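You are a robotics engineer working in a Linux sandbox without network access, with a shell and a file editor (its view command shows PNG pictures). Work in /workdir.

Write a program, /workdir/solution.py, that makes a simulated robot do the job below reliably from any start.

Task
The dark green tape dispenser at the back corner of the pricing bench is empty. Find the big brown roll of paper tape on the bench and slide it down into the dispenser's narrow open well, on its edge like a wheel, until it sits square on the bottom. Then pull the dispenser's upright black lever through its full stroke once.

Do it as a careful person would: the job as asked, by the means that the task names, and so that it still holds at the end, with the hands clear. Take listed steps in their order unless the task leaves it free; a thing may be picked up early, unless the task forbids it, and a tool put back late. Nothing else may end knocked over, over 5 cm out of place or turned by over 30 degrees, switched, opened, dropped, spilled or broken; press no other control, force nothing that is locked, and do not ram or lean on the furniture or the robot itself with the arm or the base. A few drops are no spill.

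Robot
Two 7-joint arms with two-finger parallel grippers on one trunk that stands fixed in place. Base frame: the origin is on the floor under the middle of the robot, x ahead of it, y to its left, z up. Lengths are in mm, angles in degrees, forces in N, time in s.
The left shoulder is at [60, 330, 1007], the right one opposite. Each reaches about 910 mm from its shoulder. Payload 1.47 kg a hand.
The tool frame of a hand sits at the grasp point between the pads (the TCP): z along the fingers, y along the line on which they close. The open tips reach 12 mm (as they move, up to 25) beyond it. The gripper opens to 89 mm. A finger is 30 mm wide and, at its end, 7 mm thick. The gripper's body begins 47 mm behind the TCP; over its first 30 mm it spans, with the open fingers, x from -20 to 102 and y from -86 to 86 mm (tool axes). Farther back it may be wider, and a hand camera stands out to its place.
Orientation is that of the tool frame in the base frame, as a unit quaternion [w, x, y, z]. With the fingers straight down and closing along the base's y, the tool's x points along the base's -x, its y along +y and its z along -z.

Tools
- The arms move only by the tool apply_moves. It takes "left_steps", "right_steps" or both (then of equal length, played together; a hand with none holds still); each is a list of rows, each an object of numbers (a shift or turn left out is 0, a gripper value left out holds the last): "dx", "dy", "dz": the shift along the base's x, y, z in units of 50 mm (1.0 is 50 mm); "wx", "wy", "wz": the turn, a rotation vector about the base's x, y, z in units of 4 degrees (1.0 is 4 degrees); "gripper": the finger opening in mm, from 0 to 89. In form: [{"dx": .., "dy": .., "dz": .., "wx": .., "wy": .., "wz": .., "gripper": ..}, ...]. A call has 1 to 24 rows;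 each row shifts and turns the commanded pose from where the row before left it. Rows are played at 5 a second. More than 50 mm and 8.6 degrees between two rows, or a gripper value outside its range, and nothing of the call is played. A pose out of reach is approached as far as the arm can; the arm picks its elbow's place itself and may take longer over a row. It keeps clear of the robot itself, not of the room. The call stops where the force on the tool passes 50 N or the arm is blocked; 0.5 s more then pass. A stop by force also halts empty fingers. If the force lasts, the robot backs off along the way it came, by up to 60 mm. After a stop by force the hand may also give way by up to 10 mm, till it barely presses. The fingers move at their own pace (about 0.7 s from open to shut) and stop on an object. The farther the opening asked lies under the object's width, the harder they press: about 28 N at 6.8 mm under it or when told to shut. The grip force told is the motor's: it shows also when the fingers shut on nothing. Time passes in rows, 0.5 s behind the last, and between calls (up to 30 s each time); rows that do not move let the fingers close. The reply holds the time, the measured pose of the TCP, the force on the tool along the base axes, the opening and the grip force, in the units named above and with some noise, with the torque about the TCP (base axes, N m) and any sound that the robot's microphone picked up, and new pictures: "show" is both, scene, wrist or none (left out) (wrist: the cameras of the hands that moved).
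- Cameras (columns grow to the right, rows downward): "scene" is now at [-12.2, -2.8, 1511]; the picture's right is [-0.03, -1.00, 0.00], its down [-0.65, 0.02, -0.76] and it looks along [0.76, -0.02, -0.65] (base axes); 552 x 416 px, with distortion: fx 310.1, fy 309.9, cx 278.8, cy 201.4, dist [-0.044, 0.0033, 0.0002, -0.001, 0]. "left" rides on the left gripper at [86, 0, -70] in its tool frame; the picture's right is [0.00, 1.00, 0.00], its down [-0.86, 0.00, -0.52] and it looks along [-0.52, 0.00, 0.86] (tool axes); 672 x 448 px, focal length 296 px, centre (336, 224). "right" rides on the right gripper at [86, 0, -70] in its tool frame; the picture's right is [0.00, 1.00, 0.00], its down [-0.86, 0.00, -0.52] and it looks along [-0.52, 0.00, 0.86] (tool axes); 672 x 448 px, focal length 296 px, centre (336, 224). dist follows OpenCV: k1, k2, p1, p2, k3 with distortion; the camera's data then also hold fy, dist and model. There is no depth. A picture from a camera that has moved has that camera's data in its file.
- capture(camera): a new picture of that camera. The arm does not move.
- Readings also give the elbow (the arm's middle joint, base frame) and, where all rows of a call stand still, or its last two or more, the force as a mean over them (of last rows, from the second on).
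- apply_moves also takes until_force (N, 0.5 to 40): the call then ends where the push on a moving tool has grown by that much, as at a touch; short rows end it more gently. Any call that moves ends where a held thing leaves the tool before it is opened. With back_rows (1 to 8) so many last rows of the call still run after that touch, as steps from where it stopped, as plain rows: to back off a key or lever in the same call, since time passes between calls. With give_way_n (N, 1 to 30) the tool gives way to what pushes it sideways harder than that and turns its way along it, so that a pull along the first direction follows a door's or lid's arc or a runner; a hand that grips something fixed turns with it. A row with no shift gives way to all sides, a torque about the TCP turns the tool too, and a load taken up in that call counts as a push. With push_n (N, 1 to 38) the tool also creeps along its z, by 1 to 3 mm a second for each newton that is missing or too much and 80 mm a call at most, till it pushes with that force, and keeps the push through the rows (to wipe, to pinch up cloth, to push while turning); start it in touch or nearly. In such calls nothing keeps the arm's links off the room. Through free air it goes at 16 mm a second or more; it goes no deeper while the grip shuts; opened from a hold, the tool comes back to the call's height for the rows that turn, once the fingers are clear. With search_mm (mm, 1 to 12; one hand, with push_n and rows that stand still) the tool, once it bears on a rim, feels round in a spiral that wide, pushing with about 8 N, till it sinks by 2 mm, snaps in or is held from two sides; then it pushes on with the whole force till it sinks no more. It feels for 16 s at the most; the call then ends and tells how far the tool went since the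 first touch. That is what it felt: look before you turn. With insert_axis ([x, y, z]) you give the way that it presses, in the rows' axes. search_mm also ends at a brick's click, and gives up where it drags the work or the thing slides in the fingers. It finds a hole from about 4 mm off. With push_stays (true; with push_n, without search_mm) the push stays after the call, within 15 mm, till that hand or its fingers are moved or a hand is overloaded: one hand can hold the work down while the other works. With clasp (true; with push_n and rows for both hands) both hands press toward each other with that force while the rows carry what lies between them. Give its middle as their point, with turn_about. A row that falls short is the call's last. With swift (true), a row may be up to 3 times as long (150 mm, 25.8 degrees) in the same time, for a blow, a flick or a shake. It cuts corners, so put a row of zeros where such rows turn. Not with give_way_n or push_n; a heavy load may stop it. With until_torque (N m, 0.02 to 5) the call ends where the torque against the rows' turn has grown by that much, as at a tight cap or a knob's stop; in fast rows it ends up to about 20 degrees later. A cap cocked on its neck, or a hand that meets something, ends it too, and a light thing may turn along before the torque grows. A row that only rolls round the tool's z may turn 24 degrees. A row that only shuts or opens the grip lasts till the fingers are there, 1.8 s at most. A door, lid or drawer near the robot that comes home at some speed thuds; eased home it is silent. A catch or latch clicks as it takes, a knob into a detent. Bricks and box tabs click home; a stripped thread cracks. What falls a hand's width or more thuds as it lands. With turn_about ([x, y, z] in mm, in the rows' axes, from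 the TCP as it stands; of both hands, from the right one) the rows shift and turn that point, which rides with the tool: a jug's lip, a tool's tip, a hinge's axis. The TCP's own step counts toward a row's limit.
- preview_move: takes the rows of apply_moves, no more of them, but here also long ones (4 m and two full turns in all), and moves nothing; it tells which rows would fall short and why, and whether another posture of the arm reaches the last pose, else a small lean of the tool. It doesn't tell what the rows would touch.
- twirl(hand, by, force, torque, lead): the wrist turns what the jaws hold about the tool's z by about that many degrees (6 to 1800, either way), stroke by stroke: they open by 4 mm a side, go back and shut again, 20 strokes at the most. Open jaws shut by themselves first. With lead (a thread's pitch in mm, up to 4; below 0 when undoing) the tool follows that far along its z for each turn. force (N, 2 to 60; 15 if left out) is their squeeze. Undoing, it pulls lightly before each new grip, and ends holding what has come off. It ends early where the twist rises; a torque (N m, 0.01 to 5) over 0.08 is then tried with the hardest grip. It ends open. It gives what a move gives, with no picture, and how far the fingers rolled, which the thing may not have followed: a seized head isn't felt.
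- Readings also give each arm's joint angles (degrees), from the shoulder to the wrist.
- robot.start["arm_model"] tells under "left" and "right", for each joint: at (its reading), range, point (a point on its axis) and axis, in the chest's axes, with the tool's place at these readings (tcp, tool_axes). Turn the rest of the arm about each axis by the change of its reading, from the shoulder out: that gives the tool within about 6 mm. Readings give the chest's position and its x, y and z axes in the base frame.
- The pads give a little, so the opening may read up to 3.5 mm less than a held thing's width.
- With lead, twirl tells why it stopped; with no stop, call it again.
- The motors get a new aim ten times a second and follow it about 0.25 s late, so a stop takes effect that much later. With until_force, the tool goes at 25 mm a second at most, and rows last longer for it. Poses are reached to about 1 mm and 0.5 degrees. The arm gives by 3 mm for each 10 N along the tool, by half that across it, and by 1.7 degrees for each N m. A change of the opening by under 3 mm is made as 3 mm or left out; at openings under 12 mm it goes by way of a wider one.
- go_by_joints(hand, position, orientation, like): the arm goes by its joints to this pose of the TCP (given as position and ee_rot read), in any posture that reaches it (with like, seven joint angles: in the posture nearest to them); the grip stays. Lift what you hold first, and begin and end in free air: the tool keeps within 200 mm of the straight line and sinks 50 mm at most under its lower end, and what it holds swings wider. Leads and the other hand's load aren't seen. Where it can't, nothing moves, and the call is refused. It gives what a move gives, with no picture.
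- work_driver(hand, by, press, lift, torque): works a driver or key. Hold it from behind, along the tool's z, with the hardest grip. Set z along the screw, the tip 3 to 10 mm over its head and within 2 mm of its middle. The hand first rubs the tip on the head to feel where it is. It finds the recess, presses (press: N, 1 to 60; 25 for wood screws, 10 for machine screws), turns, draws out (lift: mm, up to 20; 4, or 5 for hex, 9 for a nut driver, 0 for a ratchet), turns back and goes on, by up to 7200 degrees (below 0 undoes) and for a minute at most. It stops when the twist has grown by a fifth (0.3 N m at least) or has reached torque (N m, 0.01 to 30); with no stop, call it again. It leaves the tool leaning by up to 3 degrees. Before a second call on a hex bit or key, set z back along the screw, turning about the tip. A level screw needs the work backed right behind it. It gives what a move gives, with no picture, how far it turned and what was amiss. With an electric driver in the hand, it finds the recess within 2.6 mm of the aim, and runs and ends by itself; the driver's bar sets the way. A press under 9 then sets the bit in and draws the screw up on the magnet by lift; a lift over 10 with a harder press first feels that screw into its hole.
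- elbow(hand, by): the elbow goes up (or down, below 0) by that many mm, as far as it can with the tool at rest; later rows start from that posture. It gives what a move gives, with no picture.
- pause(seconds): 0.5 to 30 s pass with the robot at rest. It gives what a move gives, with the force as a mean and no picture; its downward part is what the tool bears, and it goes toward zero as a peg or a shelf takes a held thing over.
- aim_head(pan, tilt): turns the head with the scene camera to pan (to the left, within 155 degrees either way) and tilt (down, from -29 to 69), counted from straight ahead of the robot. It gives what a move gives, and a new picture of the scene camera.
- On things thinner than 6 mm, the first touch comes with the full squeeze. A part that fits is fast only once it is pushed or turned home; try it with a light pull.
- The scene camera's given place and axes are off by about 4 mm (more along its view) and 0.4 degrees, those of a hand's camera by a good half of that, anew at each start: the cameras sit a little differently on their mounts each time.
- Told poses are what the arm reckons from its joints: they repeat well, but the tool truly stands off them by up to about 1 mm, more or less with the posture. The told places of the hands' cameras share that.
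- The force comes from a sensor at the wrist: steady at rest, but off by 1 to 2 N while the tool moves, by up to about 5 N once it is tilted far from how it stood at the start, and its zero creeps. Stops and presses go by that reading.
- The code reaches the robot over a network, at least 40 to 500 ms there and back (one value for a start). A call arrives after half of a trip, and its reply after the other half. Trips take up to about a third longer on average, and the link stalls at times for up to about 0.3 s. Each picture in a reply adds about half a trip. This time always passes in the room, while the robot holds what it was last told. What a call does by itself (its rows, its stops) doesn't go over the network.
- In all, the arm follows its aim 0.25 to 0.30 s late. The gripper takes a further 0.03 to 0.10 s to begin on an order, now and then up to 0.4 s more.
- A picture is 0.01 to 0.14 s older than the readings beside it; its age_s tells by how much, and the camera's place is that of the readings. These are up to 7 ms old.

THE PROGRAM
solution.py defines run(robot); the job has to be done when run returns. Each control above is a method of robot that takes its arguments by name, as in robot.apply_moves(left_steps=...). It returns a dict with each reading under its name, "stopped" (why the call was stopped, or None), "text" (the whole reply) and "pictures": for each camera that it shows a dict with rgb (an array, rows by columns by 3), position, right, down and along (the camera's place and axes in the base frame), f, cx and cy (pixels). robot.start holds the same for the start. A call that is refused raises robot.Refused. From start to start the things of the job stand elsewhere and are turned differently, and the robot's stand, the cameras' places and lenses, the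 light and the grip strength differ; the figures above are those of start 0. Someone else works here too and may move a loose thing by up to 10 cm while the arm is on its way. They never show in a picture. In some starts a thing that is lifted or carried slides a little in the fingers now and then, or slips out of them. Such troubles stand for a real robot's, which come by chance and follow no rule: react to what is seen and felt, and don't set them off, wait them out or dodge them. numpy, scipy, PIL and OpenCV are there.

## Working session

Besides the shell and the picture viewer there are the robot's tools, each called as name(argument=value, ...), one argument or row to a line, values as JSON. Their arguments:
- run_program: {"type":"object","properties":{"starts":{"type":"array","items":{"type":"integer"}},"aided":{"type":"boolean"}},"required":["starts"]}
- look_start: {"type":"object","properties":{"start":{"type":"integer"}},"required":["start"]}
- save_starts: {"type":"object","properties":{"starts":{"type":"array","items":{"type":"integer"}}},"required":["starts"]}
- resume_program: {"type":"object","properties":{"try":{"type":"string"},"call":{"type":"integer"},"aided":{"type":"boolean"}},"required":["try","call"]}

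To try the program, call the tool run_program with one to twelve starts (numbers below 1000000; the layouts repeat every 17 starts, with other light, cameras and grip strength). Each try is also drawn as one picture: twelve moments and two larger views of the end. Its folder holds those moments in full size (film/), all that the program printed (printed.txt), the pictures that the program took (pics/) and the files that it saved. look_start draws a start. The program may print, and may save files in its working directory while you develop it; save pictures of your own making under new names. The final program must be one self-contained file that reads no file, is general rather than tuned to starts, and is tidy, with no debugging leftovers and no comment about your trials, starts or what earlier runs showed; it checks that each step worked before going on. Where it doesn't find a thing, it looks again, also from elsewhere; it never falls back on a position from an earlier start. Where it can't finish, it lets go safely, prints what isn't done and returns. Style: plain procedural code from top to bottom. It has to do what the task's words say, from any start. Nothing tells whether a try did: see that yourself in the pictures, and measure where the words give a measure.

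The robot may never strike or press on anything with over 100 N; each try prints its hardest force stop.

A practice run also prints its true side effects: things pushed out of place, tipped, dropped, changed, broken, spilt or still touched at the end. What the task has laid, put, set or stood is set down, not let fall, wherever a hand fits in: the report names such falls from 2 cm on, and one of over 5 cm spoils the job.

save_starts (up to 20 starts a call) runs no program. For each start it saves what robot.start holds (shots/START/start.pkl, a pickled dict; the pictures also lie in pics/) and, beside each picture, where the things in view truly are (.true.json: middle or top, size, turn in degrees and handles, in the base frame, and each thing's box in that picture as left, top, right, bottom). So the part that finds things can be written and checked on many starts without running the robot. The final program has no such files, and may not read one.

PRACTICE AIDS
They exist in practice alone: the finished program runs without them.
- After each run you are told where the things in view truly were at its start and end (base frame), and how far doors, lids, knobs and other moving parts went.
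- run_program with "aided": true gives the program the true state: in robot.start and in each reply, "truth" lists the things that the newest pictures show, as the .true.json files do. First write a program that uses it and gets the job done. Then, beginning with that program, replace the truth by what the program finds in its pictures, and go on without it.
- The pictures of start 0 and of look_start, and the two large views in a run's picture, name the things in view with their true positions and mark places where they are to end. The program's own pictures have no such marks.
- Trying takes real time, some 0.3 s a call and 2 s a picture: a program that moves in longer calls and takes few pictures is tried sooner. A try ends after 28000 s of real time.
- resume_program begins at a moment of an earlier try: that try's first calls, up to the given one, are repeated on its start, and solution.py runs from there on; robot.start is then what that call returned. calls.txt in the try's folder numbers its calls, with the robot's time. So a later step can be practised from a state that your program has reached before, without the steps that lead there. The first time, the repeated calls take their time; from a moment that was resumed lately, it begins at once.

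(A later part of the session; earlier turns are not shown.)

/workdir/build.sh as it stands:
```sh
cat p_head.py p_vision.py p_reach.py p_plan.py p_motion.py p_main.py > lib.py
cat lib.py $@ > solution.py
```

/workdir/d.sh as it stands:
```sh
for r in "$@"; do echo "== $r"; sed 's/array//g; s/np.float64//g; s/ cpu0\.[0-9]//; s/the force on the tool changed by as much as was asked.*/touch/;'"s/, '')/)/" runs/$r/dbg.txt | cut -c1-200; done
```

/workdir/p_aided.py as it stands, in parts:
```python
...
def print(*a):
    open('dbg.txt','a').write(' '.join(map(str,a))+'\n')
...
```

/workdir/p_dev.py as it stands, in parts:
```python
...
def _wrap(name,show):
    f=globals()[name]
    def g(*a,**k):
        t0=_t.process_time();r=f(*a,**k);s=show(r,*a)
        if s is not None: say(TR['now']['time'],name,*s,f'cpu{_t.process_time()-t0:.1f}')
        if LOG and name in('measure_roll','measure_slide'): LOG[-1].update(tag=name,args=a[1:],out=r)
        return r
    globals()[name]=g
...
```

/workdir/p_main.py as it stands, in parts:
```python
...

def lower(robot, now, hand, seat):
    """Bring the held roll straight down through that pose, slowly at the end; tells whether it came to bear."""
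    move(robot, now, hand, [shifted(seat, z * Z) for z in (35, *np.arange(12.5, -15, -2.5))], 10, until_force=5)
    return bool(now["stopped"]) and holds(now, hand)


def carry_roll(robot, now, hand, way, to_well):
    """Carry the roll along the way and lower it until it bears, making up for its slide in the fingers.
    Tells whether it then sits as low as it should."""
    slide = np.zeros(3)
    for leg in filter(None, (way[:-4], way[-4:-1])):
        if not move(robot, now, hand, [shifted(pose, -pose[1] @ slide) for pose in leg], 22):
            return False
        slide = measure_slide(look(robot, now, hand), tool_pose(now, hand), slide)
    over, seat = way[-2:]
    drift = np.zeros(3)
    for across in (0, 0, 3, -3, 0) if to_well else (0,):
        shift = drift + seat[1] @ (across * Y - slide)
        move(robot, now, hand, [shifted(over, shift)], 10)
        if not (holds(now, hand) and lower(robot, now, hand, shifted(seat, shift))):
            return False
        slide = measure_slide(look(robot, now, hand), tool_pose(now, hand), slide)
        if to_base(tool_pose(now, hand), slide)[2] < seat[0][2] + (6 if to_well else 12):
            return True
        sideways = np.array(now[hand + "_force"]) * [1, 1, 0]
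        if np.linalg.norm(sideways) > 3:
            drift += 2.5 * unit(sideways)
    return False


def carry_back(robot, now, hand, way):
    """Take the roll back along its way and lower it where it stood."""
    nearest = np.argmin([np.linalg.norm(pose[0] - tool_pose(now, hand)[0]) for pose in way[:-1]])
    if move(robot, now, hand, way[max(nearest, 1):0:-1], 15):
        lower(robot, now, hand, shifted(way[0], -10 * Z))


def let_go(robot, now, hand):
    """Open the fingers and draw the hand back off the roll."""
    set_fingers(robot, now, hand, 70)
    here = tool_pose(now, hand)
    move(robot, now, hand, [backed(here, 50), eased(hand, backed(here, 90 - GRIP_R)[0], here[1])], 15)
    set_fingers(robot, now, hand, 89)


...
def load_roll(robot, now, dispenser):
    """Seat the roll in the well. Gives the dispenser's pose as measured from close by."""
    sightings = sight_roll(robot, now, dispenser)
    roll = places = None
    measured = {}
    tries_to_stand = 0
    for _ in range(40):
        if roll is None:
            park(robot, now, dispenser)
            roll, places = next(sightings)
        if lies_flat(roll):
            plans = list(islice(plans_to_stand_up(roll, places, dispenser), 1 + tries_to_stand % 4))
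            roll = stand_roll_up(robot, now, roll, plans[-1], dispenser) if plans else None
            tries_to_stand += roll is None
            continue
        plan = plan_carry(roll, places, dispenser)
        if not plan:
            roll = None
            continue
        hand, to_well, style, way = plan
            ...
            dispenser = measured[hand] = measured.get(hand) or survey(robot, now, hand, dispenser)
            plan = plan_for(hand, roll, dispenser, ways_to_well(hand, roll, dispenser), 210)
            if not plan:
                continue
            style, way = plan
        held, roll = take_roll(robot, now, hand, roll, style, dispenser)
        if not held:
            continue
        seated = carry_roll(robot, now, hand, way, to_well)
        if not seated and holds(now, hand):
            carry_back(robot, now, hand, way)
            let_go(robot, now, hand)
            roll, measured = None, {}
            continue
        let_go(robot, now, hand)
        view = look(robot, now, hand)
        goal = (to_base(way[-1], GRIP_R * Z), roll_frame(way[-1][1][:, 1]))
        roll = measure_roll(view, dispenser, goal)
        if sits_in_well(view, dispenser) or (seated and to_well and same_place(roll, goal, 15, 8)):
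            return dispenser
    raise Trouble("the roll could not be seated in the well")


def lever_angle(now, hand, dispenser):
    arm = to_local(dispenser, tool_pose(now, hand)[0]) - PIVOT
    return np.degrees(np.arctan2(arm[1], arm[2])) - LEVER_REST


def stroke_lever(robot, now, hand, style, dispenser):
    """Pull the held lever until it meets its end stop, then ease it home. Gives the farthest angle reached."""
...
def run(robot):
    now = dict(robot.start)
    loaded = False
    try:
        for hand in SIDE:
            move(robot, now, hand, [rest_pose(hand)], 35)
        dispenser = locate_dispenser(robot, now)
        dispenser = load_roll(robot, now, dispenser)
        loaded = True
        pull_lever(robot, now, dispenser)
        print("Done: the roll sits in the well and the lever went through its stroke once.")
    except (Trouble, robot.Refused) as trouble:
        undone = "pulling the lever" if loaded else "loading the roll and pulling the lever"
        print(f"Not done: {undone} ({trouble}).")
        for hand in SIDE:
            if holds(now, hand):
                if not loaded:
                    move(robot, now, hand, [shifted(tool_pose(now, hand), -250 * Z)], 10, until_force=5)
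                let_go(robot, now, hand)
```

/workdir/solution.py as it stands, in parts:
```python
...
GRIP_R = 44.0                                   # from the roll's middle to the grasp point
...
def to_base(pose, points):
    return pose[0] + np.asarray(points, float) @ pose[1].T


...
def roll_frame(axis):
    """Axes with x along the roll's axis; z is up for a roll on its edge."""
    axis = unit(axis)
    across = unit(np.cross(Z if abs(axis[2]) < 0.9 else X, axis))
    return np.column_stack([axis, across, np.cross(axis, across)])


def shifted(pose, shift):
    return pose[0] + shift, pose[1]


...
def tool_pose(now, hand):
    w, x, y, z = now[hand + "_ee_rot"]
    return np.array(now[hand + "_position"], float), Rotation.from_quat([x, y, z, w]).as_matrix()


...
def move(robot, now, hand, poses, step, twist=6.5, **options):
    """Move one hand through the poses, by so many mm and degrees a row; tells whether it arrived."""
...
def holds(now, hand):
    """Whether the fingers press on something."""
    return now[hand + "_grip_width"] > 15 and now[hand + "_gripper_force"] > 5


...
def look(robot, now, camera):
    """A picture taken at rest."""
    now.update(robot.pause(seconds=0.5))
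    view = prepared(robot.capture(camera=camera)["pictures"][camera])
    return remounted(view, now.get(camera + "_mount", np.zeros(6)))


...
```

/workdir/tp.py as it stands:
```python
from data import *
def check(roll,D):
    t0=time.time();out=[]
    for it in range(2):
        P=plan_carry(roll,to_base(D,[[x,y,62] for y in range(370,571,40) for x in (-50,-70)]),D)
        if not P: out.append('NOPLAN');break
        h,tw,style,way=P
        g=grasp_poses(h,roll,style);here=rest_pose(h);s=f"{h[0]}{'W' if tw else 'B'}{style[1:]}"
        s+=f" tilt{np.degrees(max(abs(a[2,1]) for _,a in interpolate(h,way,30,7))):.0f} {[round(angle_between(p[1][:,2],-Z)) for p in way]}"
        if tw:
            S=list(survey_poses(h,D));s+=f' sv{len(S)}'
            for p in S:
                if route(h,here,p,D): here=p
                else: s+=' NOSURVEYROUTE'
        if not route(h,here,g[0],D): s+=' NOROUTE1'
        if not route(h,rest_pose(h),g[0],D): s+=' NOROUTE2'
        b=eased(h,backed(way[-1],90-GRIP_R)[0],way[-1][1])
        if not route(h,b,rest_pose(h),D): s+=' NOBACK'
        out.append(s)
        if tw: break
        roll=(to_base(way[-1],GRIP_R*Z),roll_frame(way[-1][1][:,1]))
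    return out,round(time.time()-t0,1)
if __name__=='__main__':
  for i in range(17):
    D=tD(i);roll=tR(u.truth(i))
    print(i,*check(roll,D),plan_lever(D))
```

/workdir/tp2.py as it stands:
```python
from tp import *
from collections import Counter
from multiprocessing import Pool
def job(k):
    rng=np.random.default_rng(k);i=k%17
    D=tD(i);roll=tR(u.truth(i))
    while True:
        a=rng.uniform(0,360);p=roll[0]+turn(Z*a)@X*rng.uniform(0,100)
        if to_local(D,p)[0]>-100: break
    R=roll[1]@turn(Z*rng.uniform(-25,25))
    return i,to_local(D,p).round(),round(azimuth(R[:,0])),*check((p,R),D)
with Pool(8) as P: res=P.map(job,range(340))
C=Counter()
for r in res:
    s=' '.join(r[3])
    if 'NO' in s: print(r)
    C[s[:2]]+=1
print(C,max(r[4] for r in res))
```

run_program(
  starts=[102,103,104,105,106,107,108,109,110],
)

```text
start 102: the program ran to its end; ended at 121 s after 64 calls; force stops 0; side effects: none; picture: runs/012_start102/film.png
truly, at the start (base frame, mm): kraft tape roll middle [498.0, 255.0, 912.0], turned 10.0 degrees; tape dispenser lever middle [508.0, -213.0, 1040.0], turned to -0.0 degrees (shut 0.0, open 60.0); thermometer read key middle [590.0, 345.0, 881.0], slid to -0.0 (shut 0.0, open 3.0); infrared thermometer middle [590.0, 327.0, 864.0], turned -180.0 degrees
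truly, at the end (base frame, mm): kraft tape roll middle [575.0, -285.0, 923.0], turned 0.0 degrees; tape dispenser lever middle [508.0, -213.0, 1040.0], turned to -0.0 degrees (shut 0.0, open 60.0)
truly, parts that move: tape dispenser lever turns from 0 (shut) to 60 (open) degrees: -0 at the start, -0 to 60 on the way, -0 at the end; thermometer read key slides from 0 (shut) to 3 (open) mm: -0 at the start, -0 to -0 on the way, -0 at the end; tub sealer press lever turns from 0 (shut) to 35 (open) degrees: -0 at the start, -0 to -0 on the way, -0 at the end; tub sealer carriage slides from 0 (shut) to 120 (open) mm: 0 at the start, 0 to 0 on the way, 0 at the end; tub sealer power switch turns from -25 (shut) to 25 (open) degrees: -25 at the start, -25 to -25 on the way, -25 at the end; pricing bench fourth bay top drawer slides from 0 (shut) to 336 (open) mm: 0 at the start, 0 to 0 on the way, 0 at the end
Done: the roll sits in the well and the lever went through its stroke once.

start 103: the program ran to its end; ended at 133 s after 67 calls; force stops 0; side effects: none; picture: runs/012_start103/film.png
truly, at the start (base frame, mm): kraft tape roll middle [340.0, 453.0, 912.0], turned -7.0 degrees; tape dispenser lever middle [358.0, -63.0, 1040.0], turned to -0.0 degrees (shut 0.0, open 60.0); cabbage pickle tub middle [498.0, 260.0, 880.0], turned 180.0 degrees; tub sealer press lever middle [680.0, -23.0, 1068.0], turned to -0.0 degrees (shut 0.0, open 35.0); radish pickle tub middle [608.0, 260.0, 880.0], turned 180.0 degrees
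truly, at the end (base frame, mm): kraft tape roll middle [424.0, -135.0, 923.0], turned 0.0 degrees; tape dispenser lever middle [358.0, -63.0, 1040.0], turned to -0.0 degrees (shut 0.0, open 60.0); thermometer read key middle [440.0, 495.0, 881.0], slid to -0.0 (shut 0.0, open 3.0); infrared thermometer middle [440.0, 477.0, 864.0], turned 180.0 degrees; cabbage pickle tub middle [498.0, 260.0, 880.0], turned 180.0 degrees
truly, parts that move: tape dispenser lever turns from 0 (shut) to 60 (open) degrees: -0 at the start, -0 to 60 on the way, -0 at the end; tub sealer press lever turns from 0 (shut) to 35 (open) degrees: -0 at the start, -0 to -0 on the way, -0 at the end; thermometer read key slides from 0 (shut) to 3 (open) mm: -0 at the start, -0 to -0 on the way, -0 at the end; tub sealer power switch turns from -25 (shut) to 25 (open) degrees: -25 at the start, -25 to -25 on the way, -25 at the end; tub sealer carriage slides from 0 (shut) to 120 (open) mm: 0 at the start, 0 to 0 on the way, 0 at the end
Done: the roll sits in the well and the lever went through its stroke once.

start 104: the program ran to its end; ended at 320 s after 176 calls; force stops 0; side effects: none; picture: runs/012_start104/film.png
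truly, at the start (base frame, mm): kraft tape roll middle [868.0, 178.0, 912.0], turned 125.0 degrees; tape dispenser lever middle [562.0, -156.0, 1040.0], turned to -0.0 degrees (shut 0.0, open 60.0)
truly, at the end (base frame, mm): kraft tape roll middle [556.0, -258.0, 924.0], turned 135.0 degrees; tape dispenser lever middle [562.0, -156.0, 1040.0], turned to -0.0 degrees (shut 0.0, open 60.0)
truly, parts that move: tape dispenser lever turns from 0 (shut) to 60 (open) degrees: -0 at the start, -0 to 60 on the way, -0 at the end; thermometer read key slides from 0 (shut) to 3 (open) mm: -0 at the start, -0 to -0 on the way, -0 at the end; tub sealer power switch turns from -25 (shut) to 25 (open) degrees: -25 at the start, -25 to -25 on the way, -25 at the end; tub sealer press lever turns from 0 (shut) to 35 (open) degrees: -0 at the start, -0 to -0 on the way, -0 at the end; tub sealer carriage slides from 0 (shut) to 120 (open) mm: 0 at the start, 0 to 0 on the way, 0 at the end
Done: the roll sits in the well and the lever went through its stroke once.

start 105: the program ran to its end; ended at 146 s after 68 calls; force stops 0; side effects: none; picture: runs/012_start105/film.png
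truly, at the start (base frame, mm): kraft tape roll middle [349.0, 322.0, 912.0], turned -10.0 degrees; tape dispenser roll well top [425.0, -138.0, 862.0], turned 180.0 degrees; tape dispenser lever middle [358.0, -63.0, 1040.0], turned to -0.0 degrees (shut 0.0, open 60.0); cabbage pickle tub middle [535.0, 260.0, 880.0], turned 180.0 degrees; tub sealer press lever middle [680.0, -23.0, 1068.0], turned to -0.0 degrees (shut 0.0, open 35.0); thermometer read key middle [440.0, 495.0, 881.0], slid to -0.0 (shut 0.0, open 3.0); infrared thermometer middle [440.0, 477.0, 864.0], turned 180.0 degrees
truly, at the end (base frame, mm): kraft tape roll middle [423.0, -142.0, 924.0], turned 0.0 degrees; tape dispenser lever middle [358.0, -63.0, 1040.0], turned to -0.0 degrees (shut 0.0, open 60.0); thermometer read key middle [440.0, 495.0, 881.0], slid to -0.0 (shut 0.0, open 3.0); infrared thermometer middle [440.0, 477.0, 864.0], turned 180.0 degrees
truly, parts that move: tape dispenser lever turns from 0 (shut) to 60 (open) degrees: -0 at the start, -0 to 60 on the way, -0 at the end; tub sealer press lever turns from 0 (shut) to 35 (open) degrees: -0 at the start, -0 to -0 on the way, -0 at the end; thermometer read key slides from 0 (shut) to 3 (open) mm: -0 at the start, -0 to -0 on the way, -0 at the end; tub sealer power switch turns from -25 (shut) to 25 (open) degrees: -25 at the start, -25 to -25 on the way, -25 at the end; tub sealer carriage slides from 0 (shut) to 120 (open) mm: 0 at the start, 0 to 0 on the way, 0 at the end
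Done: the roll sits in the well and the lever went through its stroke once.

start 106: the program ran to its end; ended at 152 s after 90 calls; force stops 0; side effects: none; picture: runs/012_start106/film.png
truly, at the start (base frame, mm): kraft tape roll middle [623.0, 379.0, 912.0], turned -160.0 degrees; tape dispenser lever middle [458.0, -163.0, 1040.0], turned to -0.0 degrees (shut 0.0, open 60.0)
truly, at the end (base frame, mm): kraft tape roll middle [525.0, -235.0, 924.0], turned -180.0 degrees; tape dispenser lever middle [458.0, -163.0, 1040.0], turned to -0.0 degrees (shut 0.0, open 60.0); thermometer read key middle [540.0, 395.0, 881.0], slid to -0.0 (shut 0.0, open 3.0); infrared thermometer middle [540.0, 377.0, 864.0], turned 180.0 degrees
truly, parts that move: tape dispenser lever turns from 0 (shut) to 60 (open) degrees: -0 at the start, -0 to 60 on the way, -0 at the end; thermometer read key slides from 0 (shut) to 3 (open) mm: -0 at the start, -0 to -0 on the way, -0 at the end; pricing bench fourth bay top drawer slides from 0 (shut) to 336 (open) mm: 0 at the start, 0 to 0 on the way, 0 at the end; tub sealer press lever turns from 0 (shut) to 35 (open) degrees: -0 at the start, -0 to -0 on the way, -0 at the end; tub sealer carriage slides from 0 (shut) to 120 (open) mm: 0 at the start, 0 to 0 on the way, 0 at the end; tub sealer power switch turns from -25 (shut) to 25 (open) degrees: -25 at the start, -25 to -25 on the way, -25 at the end
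Done: the roll sits in the well and the lever went through its stroke once.

start 107: the program ran to its end; ended at 161 s after 83 calls; force stops 0; side effects: none; picture: runs/012_start107/film.png
truly, at the start (base frame, mm): kraft tape roll middle [546.0, 435.0, 912.0], turned 88.0 degrees; tape dispenser roll well top [425.0, -137.0, 862.0], turned -180.0 degrees; tape dispenser lever middle [358.0, -63.0, 1040.0], turned to -0.0 degrees (shut 0.0, open 60.0); tub sealer press lever middle [680.0, -23.0, 1068.0], turned to -0.0 degrees (shut 0.0, open 35.0); tub sealer power switch middle [567.0, -60.0, 871.0], turned to -25.0 degrees (shut -25.0, open 25.0); cabbage pickle tub middle [512.0, 260.0, 880.0], turned -180.0 degrees
truly, at the end (base frame, mm): kraft tape roll middle [427.0, -137.0, 924.0], turned 180.0 degrees; tape dispenser lever middle [358.0, -63.0, 1040.0], turned to -0.0 degrees (shut 0.0, open 60.0); thermometer read key middle [440.0, 495.0, 881.0], slid to -0.0 (shut 0.0, open 3.0); infrared thermometer middle [440.0, 477.0, 864.0], turned -180.0 degrees
truly, parts that move: tape dispenser lever turns from 0 (shut) to 60 (open) degrees: -0 at the start, -0 to 60 on the way, -0 at the end; tub sealer press lever turns from 0 (shut) to 35 (open) degrees: -0 at the start, -0 to -0 on the way, -0 at the end; tub sealer power switch turns from -25 (shut) to 25 (open) degrees: -25 at the start, -25 to -25 on the way, -25 at the end; thermometer read key slides from 0 (shut) to 3 (open) mm: -0 at the start, -0 to -0 on the way, -0 at the end; tub sealer carriage slides from 0 (shut) to 120 (open) mm: 0 at the start, 0 to 0 on the way, 0 at the end
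Done: the roll sits in the well and the lever went through its stroke once.

start 108: the program ran to its end; ended at 136 s after 68 calls; force stops 0; side effects: none; picture: runs/012_start108/film.png
truly, at the start (base frame, mm): kraft tape roll middle [338.0, 435.0, 912.0], turned -5.0 degrees; tape dispenser roll well top [425.0, -137.0, 862.0], turned -180.0 degrees; tape dispenser lever middle [358.0, -63.0, 1040.0], turned to -0.0 degrees (shut 0.0, open 60.0); cabbage pickle tub middle [498.0, 260.0, 880.0], turned -180.0 degrees; tub sealer press lever middle [680.0, -23.0, 1068.0], turned to -0.0 degrees (shut 0.0, open 35.0); radish pickle tub middle [608.0, 260.0, 880.0], turned -180.0 degrees; thermometer read key middle [440.0, 495.0, 881.0], slid to -0.0 (shut 0.0, open 3.0)
truly, at the end (base frame, mm): kraft tape roll middle [424.0, -133.0, 924.0], turned 0.0 degrees; tape dispenser lever middle [358.0, -63.0, 1040.0], turned to -0.0 degrees (shut 0.0, open 60.0); thermometer read key middle [440.0, 495.0, 881.0], slid to -0.0 (shut 0.0, open 3.0); infrared thermometer middle [440.0, 477.0, 864.0], turned -180.0 degrees; cabbage pickle tub middle [498.0, 260.0, 880.0], turned -180.0 degrees
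truly, parts that move: tape dispenser lever turns from 0 (shut) to 60 (open) degrees: -0 at the start, -0 to 60 on the way, -0 at the end; tub sealer press lever turns from 0 (shut) to 35 (open) degrees: -0 at the start, -0 to -0 on the way, -0 at the end; thermometer read key slides from 0 (shut) to 3 (open) mm: -0 at the start, -0 to -0 on the way, -0 at the end; tub sealer power switch turns from -25 (shut) to 25 (open) degrees: -25 at the start, -25 to -25 on the way, -25 at the end; tub sealer carriage slides from 0 (shut) to 120 (open) mm: 0 at the start, 0 to 0 on the way, 0 at the end
Done: the roll sits in the well and the lever went through its stroke once.

start 109: the program ran to its end; ended at 175 s after 107 calls; force stops 0; side effects: none; picture: runs/012_start109/film.png
truly, at the start (base frame, mm): kraft tape roll middle [583.0, 348.0, 912.0], turned 93.0 degrees; tape dispenser lever middle [558.0, -63.0, 1040.0], turned to -0.0 degrees (shut 0.0, open 60.0)
truly, at the end (base frame, mm): kraft tape roll middle [625.0, -137.0, 924.0], turned -180.0 degrees; tape dispenser lever middle [558.0, -63.0, 1040.0], turned to -0.0 degrees (shut 0.0, open 60.0)
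truly, parts that move: tape dispenser lever turns from 0 (shut) to 60 (open) degrees: -0 at the start, -0 to 60 on the way, -0 at the end; thermometer read key slides from 0 (shut) to 3 (open) mm: -0 at the start, -0 to -0 on the way, -0 at the end; pricing bench fourth bay top drawer slides from 0 (shut) to 336 (open) mm: 0 at the start, 0 to 0 on the way, 0 at the end; tub sealer press lever turns from 0 (shut) to 35 (open) degrees: -0 at the start, -0 to -0 on the way, -0 at the end; tub sealer carriage slides from 0 (shut) to 120 (open) mm: 0 at the start, 0 to 0 on the way, 0 at the end; tub sealer power switch turns from -25 (shut) to 25 (open) degrees: -25 at the start, -25 to -25 on the way, -25 at the end
Done: the roll sits in the well and the lever went through its stroke once.

start 110: the program ran to its end; ended at 139 s after 68 calls; force stops 0; side effects: none; picture: runs/012_start110/film.png
truly, at the start (base frame, mm): kraft tape roll middle [351.0, 469.0, 912.0], turned -32.0 degrees; tape dispenser roll well top [425.0, -138.0, 862.0], turned 180.0 degrees; tape dispenser lever middle [358.0, -63.0, 1040.0], turned to -0.0 degrees (shut 0.0, open 60.0); tub sealer press lever middle [680.0, -23.0, 1068.0], turned to -0.0 degrees (shut 0.0, open 35.0); tub sealer power switch middle [567.0, -60.0, 871.0], turned to -25.0 degrees (shut -25.0, open 25.0); tub sealer carriage middle [680.0, 3.0, 903.0], slid to 0.0 (shut 0.0, open 120.0)
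truly, at the end (base frame, mm): kraft tape roll middle [428.0, -142.0, 924.0], turned 0.0 degrees; tape dispenser lever middle [358.0, -63.0, 1040.0], turned to -0.0 degrees (shut 0.0, open 60.0); thermometer read key middle [440.0, 495.0, 881.0], slid to -0.0 (shut 0.0, open 3.0); infrared thermometer middle [440.0, 477.0, 864.0], turned 180.0 degrees
truly, parts that move: tape dispenser lever turns from 0 (shut) to 60 (open) degrees: -0 at the start, -0 to 60 on the way, -0 at the end; tub sealer press lever turns from 0 (shut) to 35 (open) degrees: -0 at the start, -0 to -0 on the way, -0 at the end; tub sealer power switch turns from -25 (shut) to 25 (open) degrees: -25 at the start, -25 to -25 on the way, -25 at the end; tub sealer carriage slides from 0 (shut) to 120 (open) mm: 0 at the start, 0 to 0 on the way, 0 at the end; thermometer read key slides from 0 (shut) to 3 (open) mm: -0 at the start, -0 to -0 on the way, -0 at the end
Done: the roll sits in the well and the lever went through its stroke once.
```

```bash
cd /workdir && head -5 runs/012_start104/calls.txt | cut -c1-250; for r in runs/012_*; do echo $r $(grep -c "left the tool" $r/calls.txt); done; grep -n -i -E "left the tool|stop" runs/012_start104/calls.txt | cut -c1-200 | head -20
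```

```text
1 5.0 s apply_moves
2 10.5 s apply_moves
3 13.2 s apply_moves
4 14.5 s aim_head
5 15.7 s pause
runs/012_start102 0
runs/012_start103 0
runs/012_start104 0
runs/012_start105 0
runs/012_start106 0
runs/012_start107 0
runs/012_start108 0
runs/012_start109 0
runs/012_start110 0
```

View /workdir/runs/012_start104/film.png

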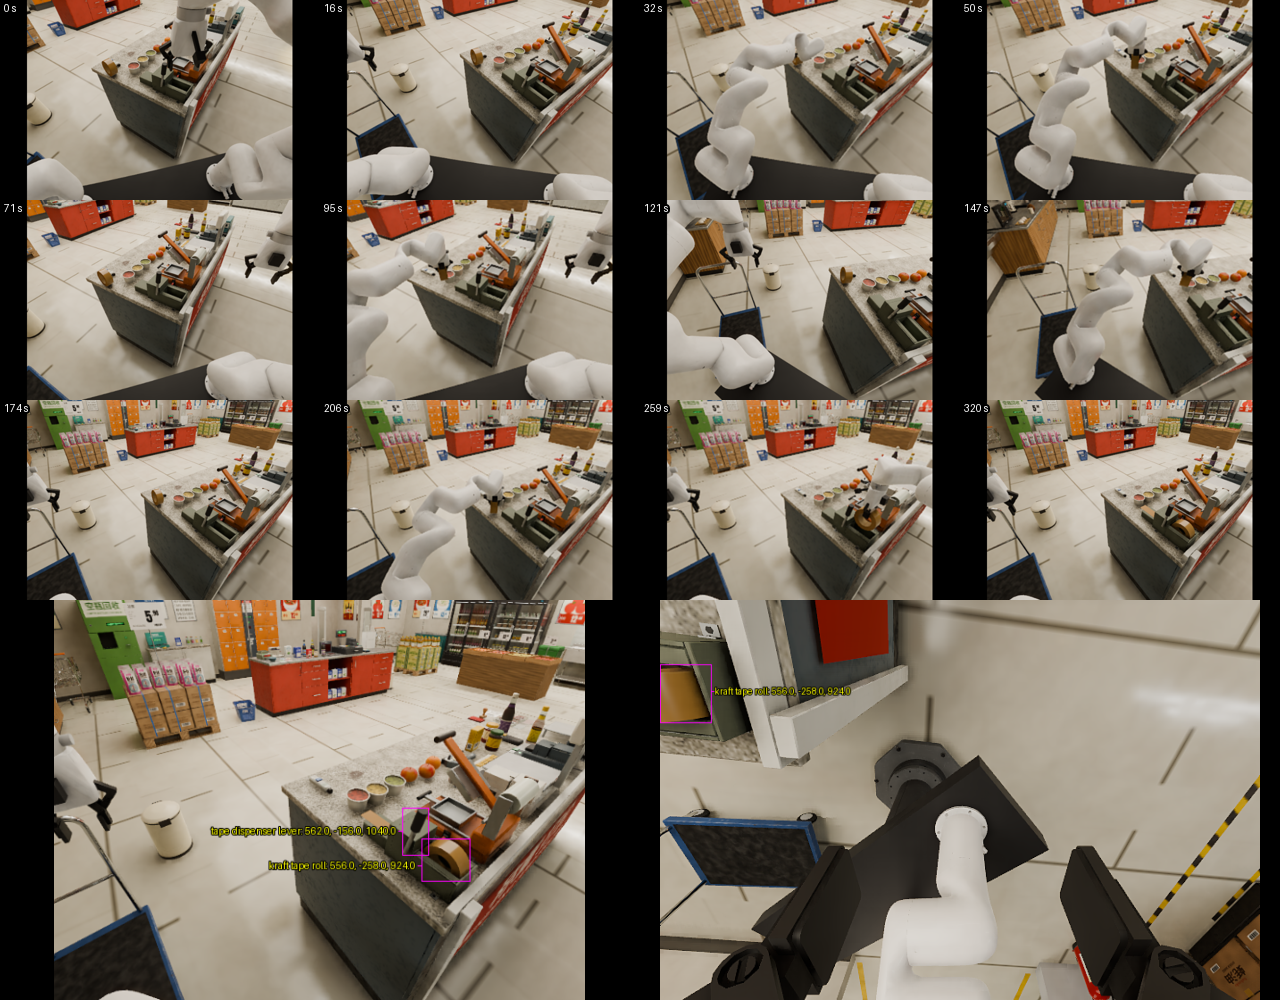

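```bash
cd /workdir && cp solution.py old/final_v1.py && cat >> p_dev.py <<'E'
_wrap('move',lambda r,rb,now,h,P,*a:None if r or now['stopped'] else ('MISS',h,tool_pose(now,h)[0]-P[-1][0],now[h+'_joint angles'],[l[:200] for l in now['text'].split('\n') if 'joints allow' in l]))
E
sh build.sh p_dev.py
```

```text
(no output)
```

run_program(
  starts=[104],
  aided=true,
)

```text
start 104: the program ran to its end; ended at 274 s after 147 calls; force stops 0; side effects: none; picture: runs/013_start104/film.png
truly, at the start (base frame, mm): kraft tape roll middle [868.0, 178.0, 912.0], turned 125.0 degrees; tape dispenser lever middle [562.0, -156.0, 1040.0], turned to -0.0 degrees (shut 0.0, open 60.0)
truly, at the end (base frame, mm): kraft tape roll middle [556.0, -259.0, 924.0], turned 135.0 degrees; tape dispenser lever middle [562.0, -156.0, 1040.0], turned to -0.0 degrees (shut 0.0, open 60.0)
truly, parts that move: tape dispenser lever turns from 0 (shut) to 60 (open) degrees: -0 at the start, -0 to 60 on the way, -0 at the end; thermometer read key slides from 0 (shut) to 3 (open) mm: -0 at the start, -0 to -0 on the way, -0 at the end; tub sealer power switch turns from -25 (shut) to 25 (open) degrees: -25 at the start, -25 to -25 on the way, -25 at the end; tub sealer press lever turns from 0 (shut) to 35 (open) degrees: -0 at the start, -0 to -0 on the way, -0 at the end; tub sealer carriage slides from 0 (shut) to 120 (open) mm: 0 at the start, 0 to 0 on the way, 0 at the end
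Done: the roll sits in the well and the lever went through its stroke once.
```

```bash
cd /workdir && sh d.sh 013_start104
```

```text
== 013_start104
15.6 locate_dispenser (([ 547. , -261.2,  850. ]), (134.8)) err [-3.2 -9.7  0. ]
18.5 roll_candidates (([856.3, 168.8, 912. ]), (129.0)) true (([868., 178., 912.]), 125.0, 0)
18.5 plan_carry left False (50, 0)
26.2 measure_roll (([869. , 179.8, 912. ]), (125.3)) true (([868., 178., 912.]), 125.0, 0)
26.2 take_roll False 88.8 0.1
26.2 plan_carry left False (50, 0)
30.3 measure_roll (([869.1, 179.6, 912. ]), (125.2)) true (([868., 178., 912.]), 125.0, 0)
33.3 measure_roll (([869.2, 179.9, 912. ]), (125.2)) true (([868., 178., 912.]), 125.0, 0)
40.2 take_roll True 49.6 28.2
44.4 measure_slide [ 0.7 -0.   0.6] true [ 0.1  0.3 -1. ] mid [ 775.4   34.4 1000.9]
48.5 lower True [ 0.4 -0.6 42.5] [0.2, 0.0, -3.2] 50.0 [16.0, 55.6, 29.0, 37.8, -36.6, 74.0, 39.7]
49.6 measure_slide [ 0.5 -0.   0.4] true [ 0.6  0.3 -1.8] mid [774.6  34.4 954.9]
49.6 carry_roll False 50.0
58.7 lower True [-0.5 -1.4  0.7] [0.3, -0.3, -1.4] 49.6 [18.4, 55.3, 5.4, 53.9, -58.9, 53.9, 85.2]
71.2 roll_candidates (([849.1, 167.2, 912. ]), (126.0)) true (([862., 173., 912.]), 124.0, 7)
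71.2 plan_carry left False (40, 0)
79.0 measure_roll (([862.6, 174.2, 912. ]), (124.3)) true (([862., 173., 912.]), 124.0, 7)
79.0 take_roll False 88.4 0.1
79.0 plan_carry left False (50, 0) cpu1.0
82.4 measure_roll (([862.5, 174.6, 912. ]), (124.3)) true (([862., 173., 912.]), 124.0, 7)
85.6 measure_roll (([862.6, 175. , 912. ]), (124.4)) true (([862., 173., 912.]), 124.0, 7)
94.0 take_roll True 50.0 27.7
98.1 measure_slide [ 0.2 -0.   3.5] true [0.6 0.3 1.2] mid [773.8  35.3 998.8]
102.6 lower True [-2.5 -0.4 30.7] [-0.3, -0.6, -3.5] 50.0 [18.8, 53.1, 18.7, 41.6, -27.4, 71.1, 38.3]
103.7 measure_slide [ 0.7 -0.   3.5] true [0.7 0.2 1.2] mid [772.7  35.2 944.8]
103.7 carry_roll False 50.0
113.1 lower True [-0.7 -0.3  2.5] [0.2, -0.5, -1.1] 50.0 [24.0, 52.4, -5.5, 59.1, -50.6, 48.2, 84.2]
125.9 roll_candidates (([851.5, 162.4, 912. ]), (124.0)) true (([864., 174., 911.]), 123.0, 7)
125.9 plan_carry left False (40, 0)
133.2 measure_roll (([864.8, 174.8, 912. ]), (122.6)) true (([864., 174., 911.]), 123.0, 7)
133.2 take_roll False 88.4 0.1
133.2 plan_carry left False (40, 0)
136.5 measure_roll (([864.8, 174.8, 912. ]), (122.8)) true (([864., 174., 911.]), 123.0, 7)
139.8 measure_roll (([864.9, 174.9, 912. ]), (122.7)) true (([864., 174., 911.]), 123.0, 7)
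146.9 take_roll True 49.6 28.3
151.1 measure_slide [-0.8 -0.   0.7] true [-1.4  0.3 -1.8] mid [ 774.8   36.5 1000.1]
157.6 lower True [ 0.8  1.4 -1.9] [0.2, -0.4, -1.2] 49.6 [23.1, 52.5, 5.8, 47.2, -16.9, 64.1, 36.1]
158.7 measure_slide [-1.2 -0.   0.7] true [-1.2 -0.4 -1.4] mid [774.7  36.7 910. ]
158.7 carry_roll True 49.6
165.0 measure_roll (([770.9,  36.7, 912. ]), (94.6)) true (([769.,  36., 911.]), 95.0, 7)
165.0 sits_in_well False
165.0 plan_carry right True (30, 0)
186.0 survey right (([ 558. , -256.2,  850. ]), (135.3)) err [ 1.   1.6 -0. ] [-1.1  0.1 -0.2 -0.1 -0.1 -0. ]
192.2 measure_roll (([770.1,  37.3, 912. ]), (94.6)) true (([769.,  36., 911.]), 95.0, 7)
195.3 measure_roll (([769.6,  37.5, 912. ]), (94.7)) true (([769.,  36., 911.]), 95.0, 7)
202.5 take_roll True 49.6 28.0
207.1 measure_slide [ 0.9 -0.  -2.1] true [-0.8  0.6 -0.9] mid [ 743.3  -88.9 1068.8]
212.0 measure_slide [ 1.1 -0.  -2.1] true [ 0.  -0.7 -1.5] mid [ 558.2 -256.8 1025.6]
218.8 lower True [ 0.3 -0.7  0.4] [-0.1, 0.3, -1.8] 49.6 [-11.0, 6.8, 20.3, 109.4, -2.7, 64.3, -34.8]
219.9 measure_slide [ 1.6 -0.  -2.2] true [-0.5 -0.2 -1.7] mid [ 558.6 -256.7  924.5]
219.9 carry_roll True 49.6
226.7 measure_roll (([ 556. , -257.8,  924. ]), (135.2)) true (([ 556., -259.,  924.]), 135.0, 35)
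226.7 sits_in_well True
226.7 plan_lever left (-1, 30)
265.2 stroke_lever 52.1/7 53.2/8 54.1/8 55.2/9 56.3/9 57.2/8 58.1/9 59.2/9 59.8/9 59.8/13
```

```bash
cd /workdir && python - <<'E'
s=open('p_main.py').read()
a=s.index('def lower(');b=s.index('def carry_roll')
s=s[:a]+'''def lower(robot, now, hand, seat):
    """Bring the held roll straight down through that pose, slowly at the end; tells whether it came to bear.
    A touch above that pose counts only when it is felt again at the same height."""
    levels = np.array([35, *np.arange(12.5, -15, -2.5)])
    height = np.inf
    for _ in range(4):
        move(robot, now, hand, [shifted(seat, z * Z) for z in levels[levels < height - 1]], 10, until_force=5)
        if not (now["stopped"] and holds(now, hand)):
            return False
        before, height = height, tool_pose(now, hand)[0][2] - seat[0][2]
        if height < 3 or before - height < 3:
            break
    return True


'''+s[b:]
s=s.replace('''    measured = {}
    tries_to_stand = 0
''','''    measured, blocked = {}, []
    tries_to_stand = 0
''')
s=s.replace('''            roll, places = next(sightings)
''','''            roll, places = next(sightings)
            places = sorted(places, key=lambda place: sum(np.linalg.norm(place - spot) < 30 for spot in blocked))
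''')
s=s.replace('''        seated = carry_roll(robot, now, hand, way, to_well)
        if not seated and holds(now, hand):
            carry_back(robot, now, hand, way)
            let_go(robot, now, hand)
            roll, measured = None, {}
            continue
        let_go(robot, now, hand)
        view = look(robot, now, hand)
        goal = (to_base(way[-1], GRIP_R * Z), roll_frame(way[-1][1][:, 1]))
''','''        goal = (to_base(way[-1], GRIP_R * Z), roll_frame(way[-1][1][:, 1]))
        seated = carry_roll(robot, now, hand, way, to_well)
        if not holds(now, hand):
            print("The roll slipped out of the fingers; looking for it.")
        elif not seated:
            print("The roll did not go all the way down; putting it back to look again.")
            carry_back(robot, now, hand, way)
            let_go(robot, now, hand)
            roll, measured, blocked = None, {}, [*blocked, goal[0]]
            continue
        let_go(robot, now, hand)
        view = look(robot, now, hand)
''')
s=s.replace('''                    move(robot, now, hand, [shifted(tool_pose(now, hand), -250 * Z)], 10, until_force=5)
''','''                    lower(robot, now, hand, shifted(tool_pose(now, hand), -250 * Z))
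''')
open('p_main.py','w').write(s)
E
sh build.sh && python -c "import ast;ast.parse(open('solution.py').read())" && awk 'length>120' solution.py; (time python tp2.py) 2>&1 | tail -14 | cut -c1-200
```

```text
(2, array([-47., 533.,  62.]), 134, ['NOPLAN'], 12.0)
(11, array([-31., 370.,  62.]), -34, ['lB(-30, 0) tilt4 [30, 55, 35, 30] NOROUTE1 NOROUTE2', 'rW(30, 0) tilt2 [30, 35, 20, 5, 0, 0, 0] sv3'], 4.1)
(16, array([ 28., 493.,  62.]), -20, ['NOPLAN'], 10.5)
(2, array([-28., 524.,  62.]), 132, ['NOPLAN'], 12.2)
(2, array([-48., 525.,  62.]), 150, ['NOPLAN'], 14.0)
(2, array([-46., 531.,  62.]), 134, ['NOPLAN'], 13.3)
(15, array([-76., 144.,  62.]), 0, ['NOPLAN'], 1.4)
Counter({'lW': 179, 'lB': 139, 'rW': 16, 'NO': 6}) 14.0

real	1m7.518s
user	2m12.551s
sys	0m0.121s
```

run_program(
  starts=[111,112,113,114,115,116,117,118,121,138],
)

```text
start 111: the program ran to its end; ended at 173 s after 89 calls; force stops 0; side effects: none; picture: runs/014_start111/film.png
truly, at the start (base frame, mm): kraft tape roll middle [700.0, 288.0, 912.0], turned 42.0 degrees; tape dispenser lever middle [508.0, -213.0, 1040.0], turned to -0.0 degrees (shut 0.0, open 60.0)
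truly, at the end (base frame, mm): kraft tape roll middle [576.0, -285.0, 924.0], turned 0.0 degrees; tape dispenser lever middle [508.0, -213.0, 1040.0], turned to -0.0 degrees (shut 0.0, open 60.0)
truly, parts that move: tape dispenser lever turns from 0 (shut) to 60 (open) degrees: -0 at the start, -0 to 60 on the way, -0 at the end; thermometer read key slides from 0 (shut) to 3 (open) mm: -0 at the start, -0 to -0 on the way, -0 at the end; pricing bench fourth bay top drawer slides from 0 (shut) to 336 (open) mm: 0 at the start, 0 to 0 on the way, 0 at the end; tub sealer press lever turns from 0 (shut) to 35 (open) degrees: -0 at the start, -0 to -0 on the way, -0 at the end; tub sealer carriage slides from 0 (shut) to 120 (open) mm: 0 at the start, 0 to 0 on the way, 0 at the end; tub sealer power switch turns from -25 (shut) to 25 (open) degrees: -25 at the start, -25 to -25 on the way, -25 at the end
Done: the roll sits in the well and the lever went through its stroke once.

start 112: the program ran to its end; ended at 164 s after 90 calls; force stops 0; side effects: none; picture: runs/014_start112/film.png
truly, at the start (base frame, mm): kraft tape roll middle [699.0, 298.0, 912.0], turned 67.0 degrees; tape dispenser lever middle [508.0, -213.0, 1040.0], turned to -0.0 degrees (shut 0.0, open 60.0); thermometer read key middle [590.0, 345.0, 881.0], slid to -0.0 (shut 0.0, open 3.0)
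truly, at the end (base frame, mm): kraft tape roll middle [575.0, -289.0, 923.0], turned -180.0 degrees; tape dispenser lever middle [508.0, -213.0, 1040.0], turned to -0.0 degrees (shut 0.0, open 60.0)
truly, parts that move: tape dispenser lever turns from 0 (shut) to 60 (open) degrees: -0 at the start, -0 to 60 on the way, -0 at the end; thermometer read key slides from 0 (shut) to 3 (open) mm: -0 at the start, -0 to -0 on the way, -0 at the end; pricing bench fourth bay top drawer slides from 0 (shut) to 336 (open) mm: 0 at the start, 0 to 0 on the way, 0 at the end; tub sealer press lever turns from 0 (shut) to 35 (open) degrees: -0 at the start, -0 to -0 on the way, -0 at the end; tub sealer carriage slides from 0 (shut) to 120 (open) mm: 0 at the start, 0 to 0 on the way, 0 at the end; tub sealer power switch turns from -25 (shut) to 25 (open) degrees: -25 at the start, -25 to -25 on the way, -25 at the end
Done: the roll sits in the well and the lever went through its stroke once.

start 113: the program ran to its end; ended at 203 s after 90 calls; force stops 0; side effects: none; picture: runs/014_start113/film.png
truly, at the start (base frame, mm): kraft tape roll middle [719.0, 179.0, 912.0], turned -35.0 degrees; tape dispenser roll well top [486.0, -186.0, 862.0], turned 135.0 degrees; tape dispenser lever middle [492.0, -85.0, 1040.0], turned to -0.0 degrees (shut 0.0, open 60.0); tub sealer press lever middle [747.0, -285.0, 1068.0], turned to -0.0 degrees (shut 0.0, open 35.0)
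truly, at the end (base frame, mm): kraft tape roll middle [487.0, -185.0, 924.0], turned -45.0 degrees; tape dispenser lever middle [492.0, -85.0, 1040.0], turned to -0.0 degrees (shut 0.0, open 60.0)
truly, parts that move: tape dispenser lever turns from 0 (shut) to 60 (open) degrees: -0 at the start, -0 to 60 on the way, -0 at the end; tub sealer press lever turns from 0 (shut) to 35 (open) degrees: -0 at the start, -0 to -0 on the way, -0 at the end; thermometer read key slides from 0 (shut) to 3 (open) mm: -0 at the start, -0 to -0 on the way, -0 at the end; tub sealer power switch turns from -25 (shut) to 25 (open) degrees: -25 at the start, -25 to -25 on the way, -25 at the end; tub sealer carriage slides from 0 (shut) to 120 (open) mm: 0 at the start, 0 to 0 on the way, 0 at the end
Done: the roll sits in the well and the lever went through its stroke once.

start 114: the program ran to its end; ended at 130 s after 68 calls; force stops 0; side effects: none; picture: runs/014_start114/film.png
truly, at the start (base frame, mm): kraft tape roll middle [383.0, 358.0, 912.0], turned 20.0 degrees; tape dispenser lever middle [408.0, -13.0, 1040.0], turned to -0.0 degrees (shut 0.0, open 60.0)
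truly, at the end (base frame, mm): kraft tape roll middle [477.0, -92.0, 924.0], turned 0.0 degrees; tape dispenser lever middle [408.0, -13.0, 1040.0], turned to -0.0 degrees (shut 0.0, open 60.0); thermometer read key middle [490.0, 545.0, 881.0], slid to -0.0 (shut 0.0, open 3.0); infrared thermometer middle [490.0, 527.0, 864.0], turned 180.0 degrees; cabbage pickle tub middle [512.0, 310.0, 880.0], turned 180.0 degrees
truly, parts that move: tape dispenser lever turns from 0 (shut) to 60 (open) degrees: -0 at the start, -0 to 60 on the way, -0 at the end; thermometer read key slides from 0 (shut) to 3 (open) mm: -0 at the start, -0 to -0 on the way, -0 at the end; tub sealer press lever turns from 0 (shut) to 35 (open) degrees: -0 at the start, -0 to -0 on the way, -0 at the end; tub sealer power switch turns from -25 (shut) to 25 (open) degrees: -25 at the start, -25 to -25 on the way, -25 at the end; tub sealer carriage slides from 0 (shut) to 120 (open) mm: 0 at the start, 0 to 0 on the way, 0 at the end
Done: the roll sits in the well and the lever went through its stroke once.

start 115: the program ran to its end; ended at 136 s after 71 calls; force stops 0; side effects: none; picture: runs/014_start115/film.png
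truly, at the start (base frame, mm): kraft tape roll middle [447.0, 338.0, 912.0], turned 33.0 degrees; tape dispenser lever middle [408.0, -13.0, 1040.0], turned to -0.0 degrees (shut 0.0, open 60.0)
truly, at the end (base frame, mm): kraft tape roll middle [476.0, -83.0, 924.0], turned 0.0 degrees; tape dispenser lever middle [408.0, -13.0, 1040.0], turned to -0.0 degrees (shut 0.0, open 60.0); thermometer read key middle [490.0, 545.0, 881.0], slid to -0.0 (shut 0.0, open 3.0); infrared thermometer middle [490.0, 527.0, 864.0], turned 180.0 degrees
truly, parts that move: tape dispenser lever turns from 0 (shut) to 60 (open) degrees: -0 at the start, -0 to 60 on the way, -0 at the end; thermometer read key slides from 0 (shut) to 3 (open) mm: -0 at the start, -0 to -0 on the way, -0 at the end; tub sealer press lever turns from 0 (shut) to 35 (open) degrees: -0 at the start, -0 to -0 on the way, -0 at the end; tub sealer power switch turns from -25 (shut) to 25 (open) degrees: -25 at the start, -25 to -25 on the way, -25 at the end; tub sealer carriage slides from 0 (shut) to 120 (open) mm: 0 at the start, 0 to 0 on the way, 0 at the end
Done: the roll sits in the well and the lever went through its stroke once.

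start 116: the program ran to its end; ended at 134 s after 68 calls; force stops 0; side effects: none; picture: runs/014_start116/film.png
truly, at the start (base frame, mm): kraft tape roll middle [399.0, 336.0, 912.0], turned 102.0 degrees; tape dispenser lever middle [408.0, -13.0, 1040.0], turned to -0.0 degrees (shut 0.0, open 60.0); cabbage pickle tub middle [561.0, 310.0, 880.0], turned 180.0 degrees; tub sealer press lever middle [730.0, 27.0, 1068.0], turned to -0.0 degrees (shut 0.0, open 35.0)
truly, at the end (base frame, mm): kraft tape roll middle [475.0, -92.0, 924.0], turned -180.0 degrees; tape dispenser lever middle [408.0, -13.0, 1040.0], turned to -0.0 degrees (shut 0.0, open 60.0); thermometer read key middle [490.0, 545.0, 881.0], slid to -0.0 (shut 0.0, open 3.0); infrared thermometer middle [490.0, 527.0, 864.0], turned 180.0 degrees
truly, parts that move: tape dispenser lever turns from 0 (shut) to 60 (open) degrees: -0 at the start, -0 to 60 on the way, -0 at the end; tub sealer press lever turns from 0 (shut) to 35 (open) degrees: -0 at the start, -0 to -0 on the way, -0 at the end; thermometer read key slides from 0 (shut) to 3 (open) mm: -0 at the start, -0 to -0 on the way, -0 at the end; tub sealer carriage slides from 0 (shut) to 120 (open) mm: 0 at the start, 0 to 0 on the way, 0 at the end; tub sealer power switch turns from -25 (shut) to 25 (open) degrees: -25 at the start, -25 to -25 on the way, -25 at the end
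Done: the roll sits in the well and the lever went through its stroke once.

start 117: the program ran to its end; ended at 82 s after 38 calls; force stops 0; side effects: none; picture: runs/014_start117/film.png
truly, at the start (base frame, mm): kraft tape roll middle [398.0, 101.0, 912.0], turned 1.0 degrees; tape dispenser lever middle [408.0, -63.0, 1040.0], turned to -0.0 degrees (shut 0.0, open 60.0); cabbage pickle tub middle [583.0, 260.0, 880.0], turned -180.0 degrees; tub sealer press lever middle [730.0, -23.0, 1068.0], turned to -0.0 degrees (shut 0.0, open 35.0)
truly, at the end (base frame, mm): kraft tape roll middle [398.0, 101.0, 912.0], turned 1.0 degrees; tape dispenser roll well top [475.0, -137.0, 862.0], turned -180.0 degrees; tape dispenser lever middle [408.0, -63.0, 1040.0], turned to -0.0 degrees (shut 0.0, open 60.0); thermometer read key middle [490.0, 495.0, 881.0], slid to -0.0 (shut 0.0, open 3.0); infrared thermometer middle [490.0, 477.0, 864.0], turned -180.0 degrees
truly, parts that move: tape dispenser lever turns from 0 (shut) to 60 (open) degrees: -0 at the start, -0 to -0 on the way, -0 at the end; tub sealer press lever turns from 0 (shut) to 35 (open) degrees: -0 at the start, -0 to -0 on the way, -0 at the end; thermometer read key slides from 0 (shut) to 3 (open) mm: -0 at the start, -0 to -0 on the way, -0 at the end; tub sealer power switch turns from -25 (shut) to 25 (open) degrees: -25 at the start, -25 to -25 on the way, -25 at the end; tub sealer carriage slides from 0 (shut) to 120 (open) mm: 0 at the start, 0 to 0 on the way, 0 at the end
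Not done: loading the roll and pulling the lever (the dispenser's well could not be measured).

start 118: the program ran to its end; ended at 193 s after 98 calls; force stops 0; side effects: none; picture: runs/014_start118/film.png
truly, at the start (base frame, mm): kraft tape roll middle [770.0, 183.0, 912.0], turned -9.0 degrees; tape dispenser roll well top [486.0, -186.0, 862.0], turned 135.0 degrees; tape dispenser lever middle [492.0, -86.0, 1040.0], turned to -0.0 degrees (shut 0.0, open 60.0); tub sealer press lever middle [747.0, -285.0, 1068.0], turned to -0.0 degrees (shut 0.0, open 35.0)
truly, at the end (base frame, mm): kraft tape roll middle [483.0, -190.0, 924.0], turned -45.0 degrees; tape dispenser lever middle [492.0, -86.0, 1040.0], turned to -0.0 degrees (shut 0.0, open 60.0)
truly, parts that move: tape dispenser lever turns from 0 (shut) to 60 (open) degrees: -0 at the start, -0 to 60 on the way, -0 at the end; tub sealer press lever turns from 0 (shut) to 35 (open) degrees: -0 at the start, -0 to -0 on the way, -0 at the end; thermometer read key slides from 0 (shut) to 3 (open) mm: -0 at the start, -0 to -0 on the way, -0 at the end; pricing bench fourth bay top drawer slides from 0 (shut) to 336 (open) mm: 0 at the start, 0 to 0 on the way, 0 at the end; tub sealer power switch turns from -25 (shut) to 25 (open) degrees: -25 at the start, -25 to -25 on the way, -25 at the end; tub sealer carriage slides from 0 (shut) to 120 (open) mm: 0 at the start, 0 to 0 on the way, 0 at the end
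Done: the roll sits in the well and the lever went through its stroke once.

start 121: the program ran to its end; ended at 248 s after 139 calls; force stops 0; side effects: none; picture: runs/014_start121/film.png
truly, at the start (base frame, mm): kraft tape roll middle [868.0, 178.0, 912.0], turned 125.0 degrees; tape dispenser lever middle [562.0, -156.0, 1040.0], turned to -0.0 degrees (shut 0.0, open 60.0)
truly, at the end (base frame, mm): kraft tape roll middle [560.0, -256.0, 923.0], turned 135.0 degrees; tape dispenser lever middle [562.0, -156.0, 1040.0], turned to -0.0 degrees (shut 0.0, open 60.0)
truly, parts that move: tape dispenser lever turns from 0 (shut) to 60 (open) degrees: -0 at the start, -0 to 60 on the way, -0 at the end; thermometer read key slides from 0 (shut) to 3 (open) mm: -0 at the start, -0 to -0 on the way, -0 at the end; tub sealer power switch turns from -25 (shut) to 25 (open) degrees: -25 at the start, -25 to -25 on the way, -25 at the end; tub sealer press lever turns from 0 (shut) to 35 (open) degrees: -0 at the start, -0 to -0 on the way, -0 at the end; tub sealer carriage slides from 0 (shut) to 120 (open) mm: 0 at the start, 0 to 0 on the way, 0 at the end
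The roll did not go all the way down; putting it back to look again.
The roll slipped out of the fingers; looking for it.
Done: the roll sits in the well and the lever went through its stroke once.

start 138: the program ran to its end; ended at 420 s after 194 calls; force stops 0; side effects: none; picture: runs/014_start138/film.png
truly, at the start (base frame, mm): kraft tape roll middle [868.0, 178.0, 912.0], turned 125.0 degrees; tape dispenser lever middle [562.0, -156.0, 1040.0], turned to -0.0 degrees (shut 0.0, open 60.0)
truly, at the end (base frame, mm): kraft tape roll middle [559.0, -253.0, 923.0], turned 135.0 degrees; tape dispenser lever middle [562.0, -156.0, 1040.0], turned to -0.0 degrees (shut 0.0, open 60.0)
truly, parts that move: tape dispenser lever turns from 0 (shut) to 60 (open) degrees: -0 at the start, -0 to 60 on the way, -0 at the end; thermometer read key slides from 0 (shut) to 3 (open) mm: -0 at the start, -0 to -0 on the way, -0 at the end; tub sealer press lever turns from 0 (shut) to 35 (open) degrees: -0 at the start, -0 to -0 on the way, -0 at the end; tub sealer power switch turns from -25 (shut) to 25 (open) degrees: -25 at the start, -25 to -25 on the way, -25 at the end; tub sealer carriage slides from 0 (shut) to 120 (open) mm: 0 at the start, 0 to 0 on the way, 0 at the end
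The roll slipped out of the fingers; looking for it.
The roll slipped out of the fingers; looking for it.
The roll slipped out of the fingers; looking for it.
The roll did not go all the way down; putting it back to look again.
The roll did not go all the way down; putting it back to look again.
Done: the roll sits in the well and the lever went through its stroke once.
```

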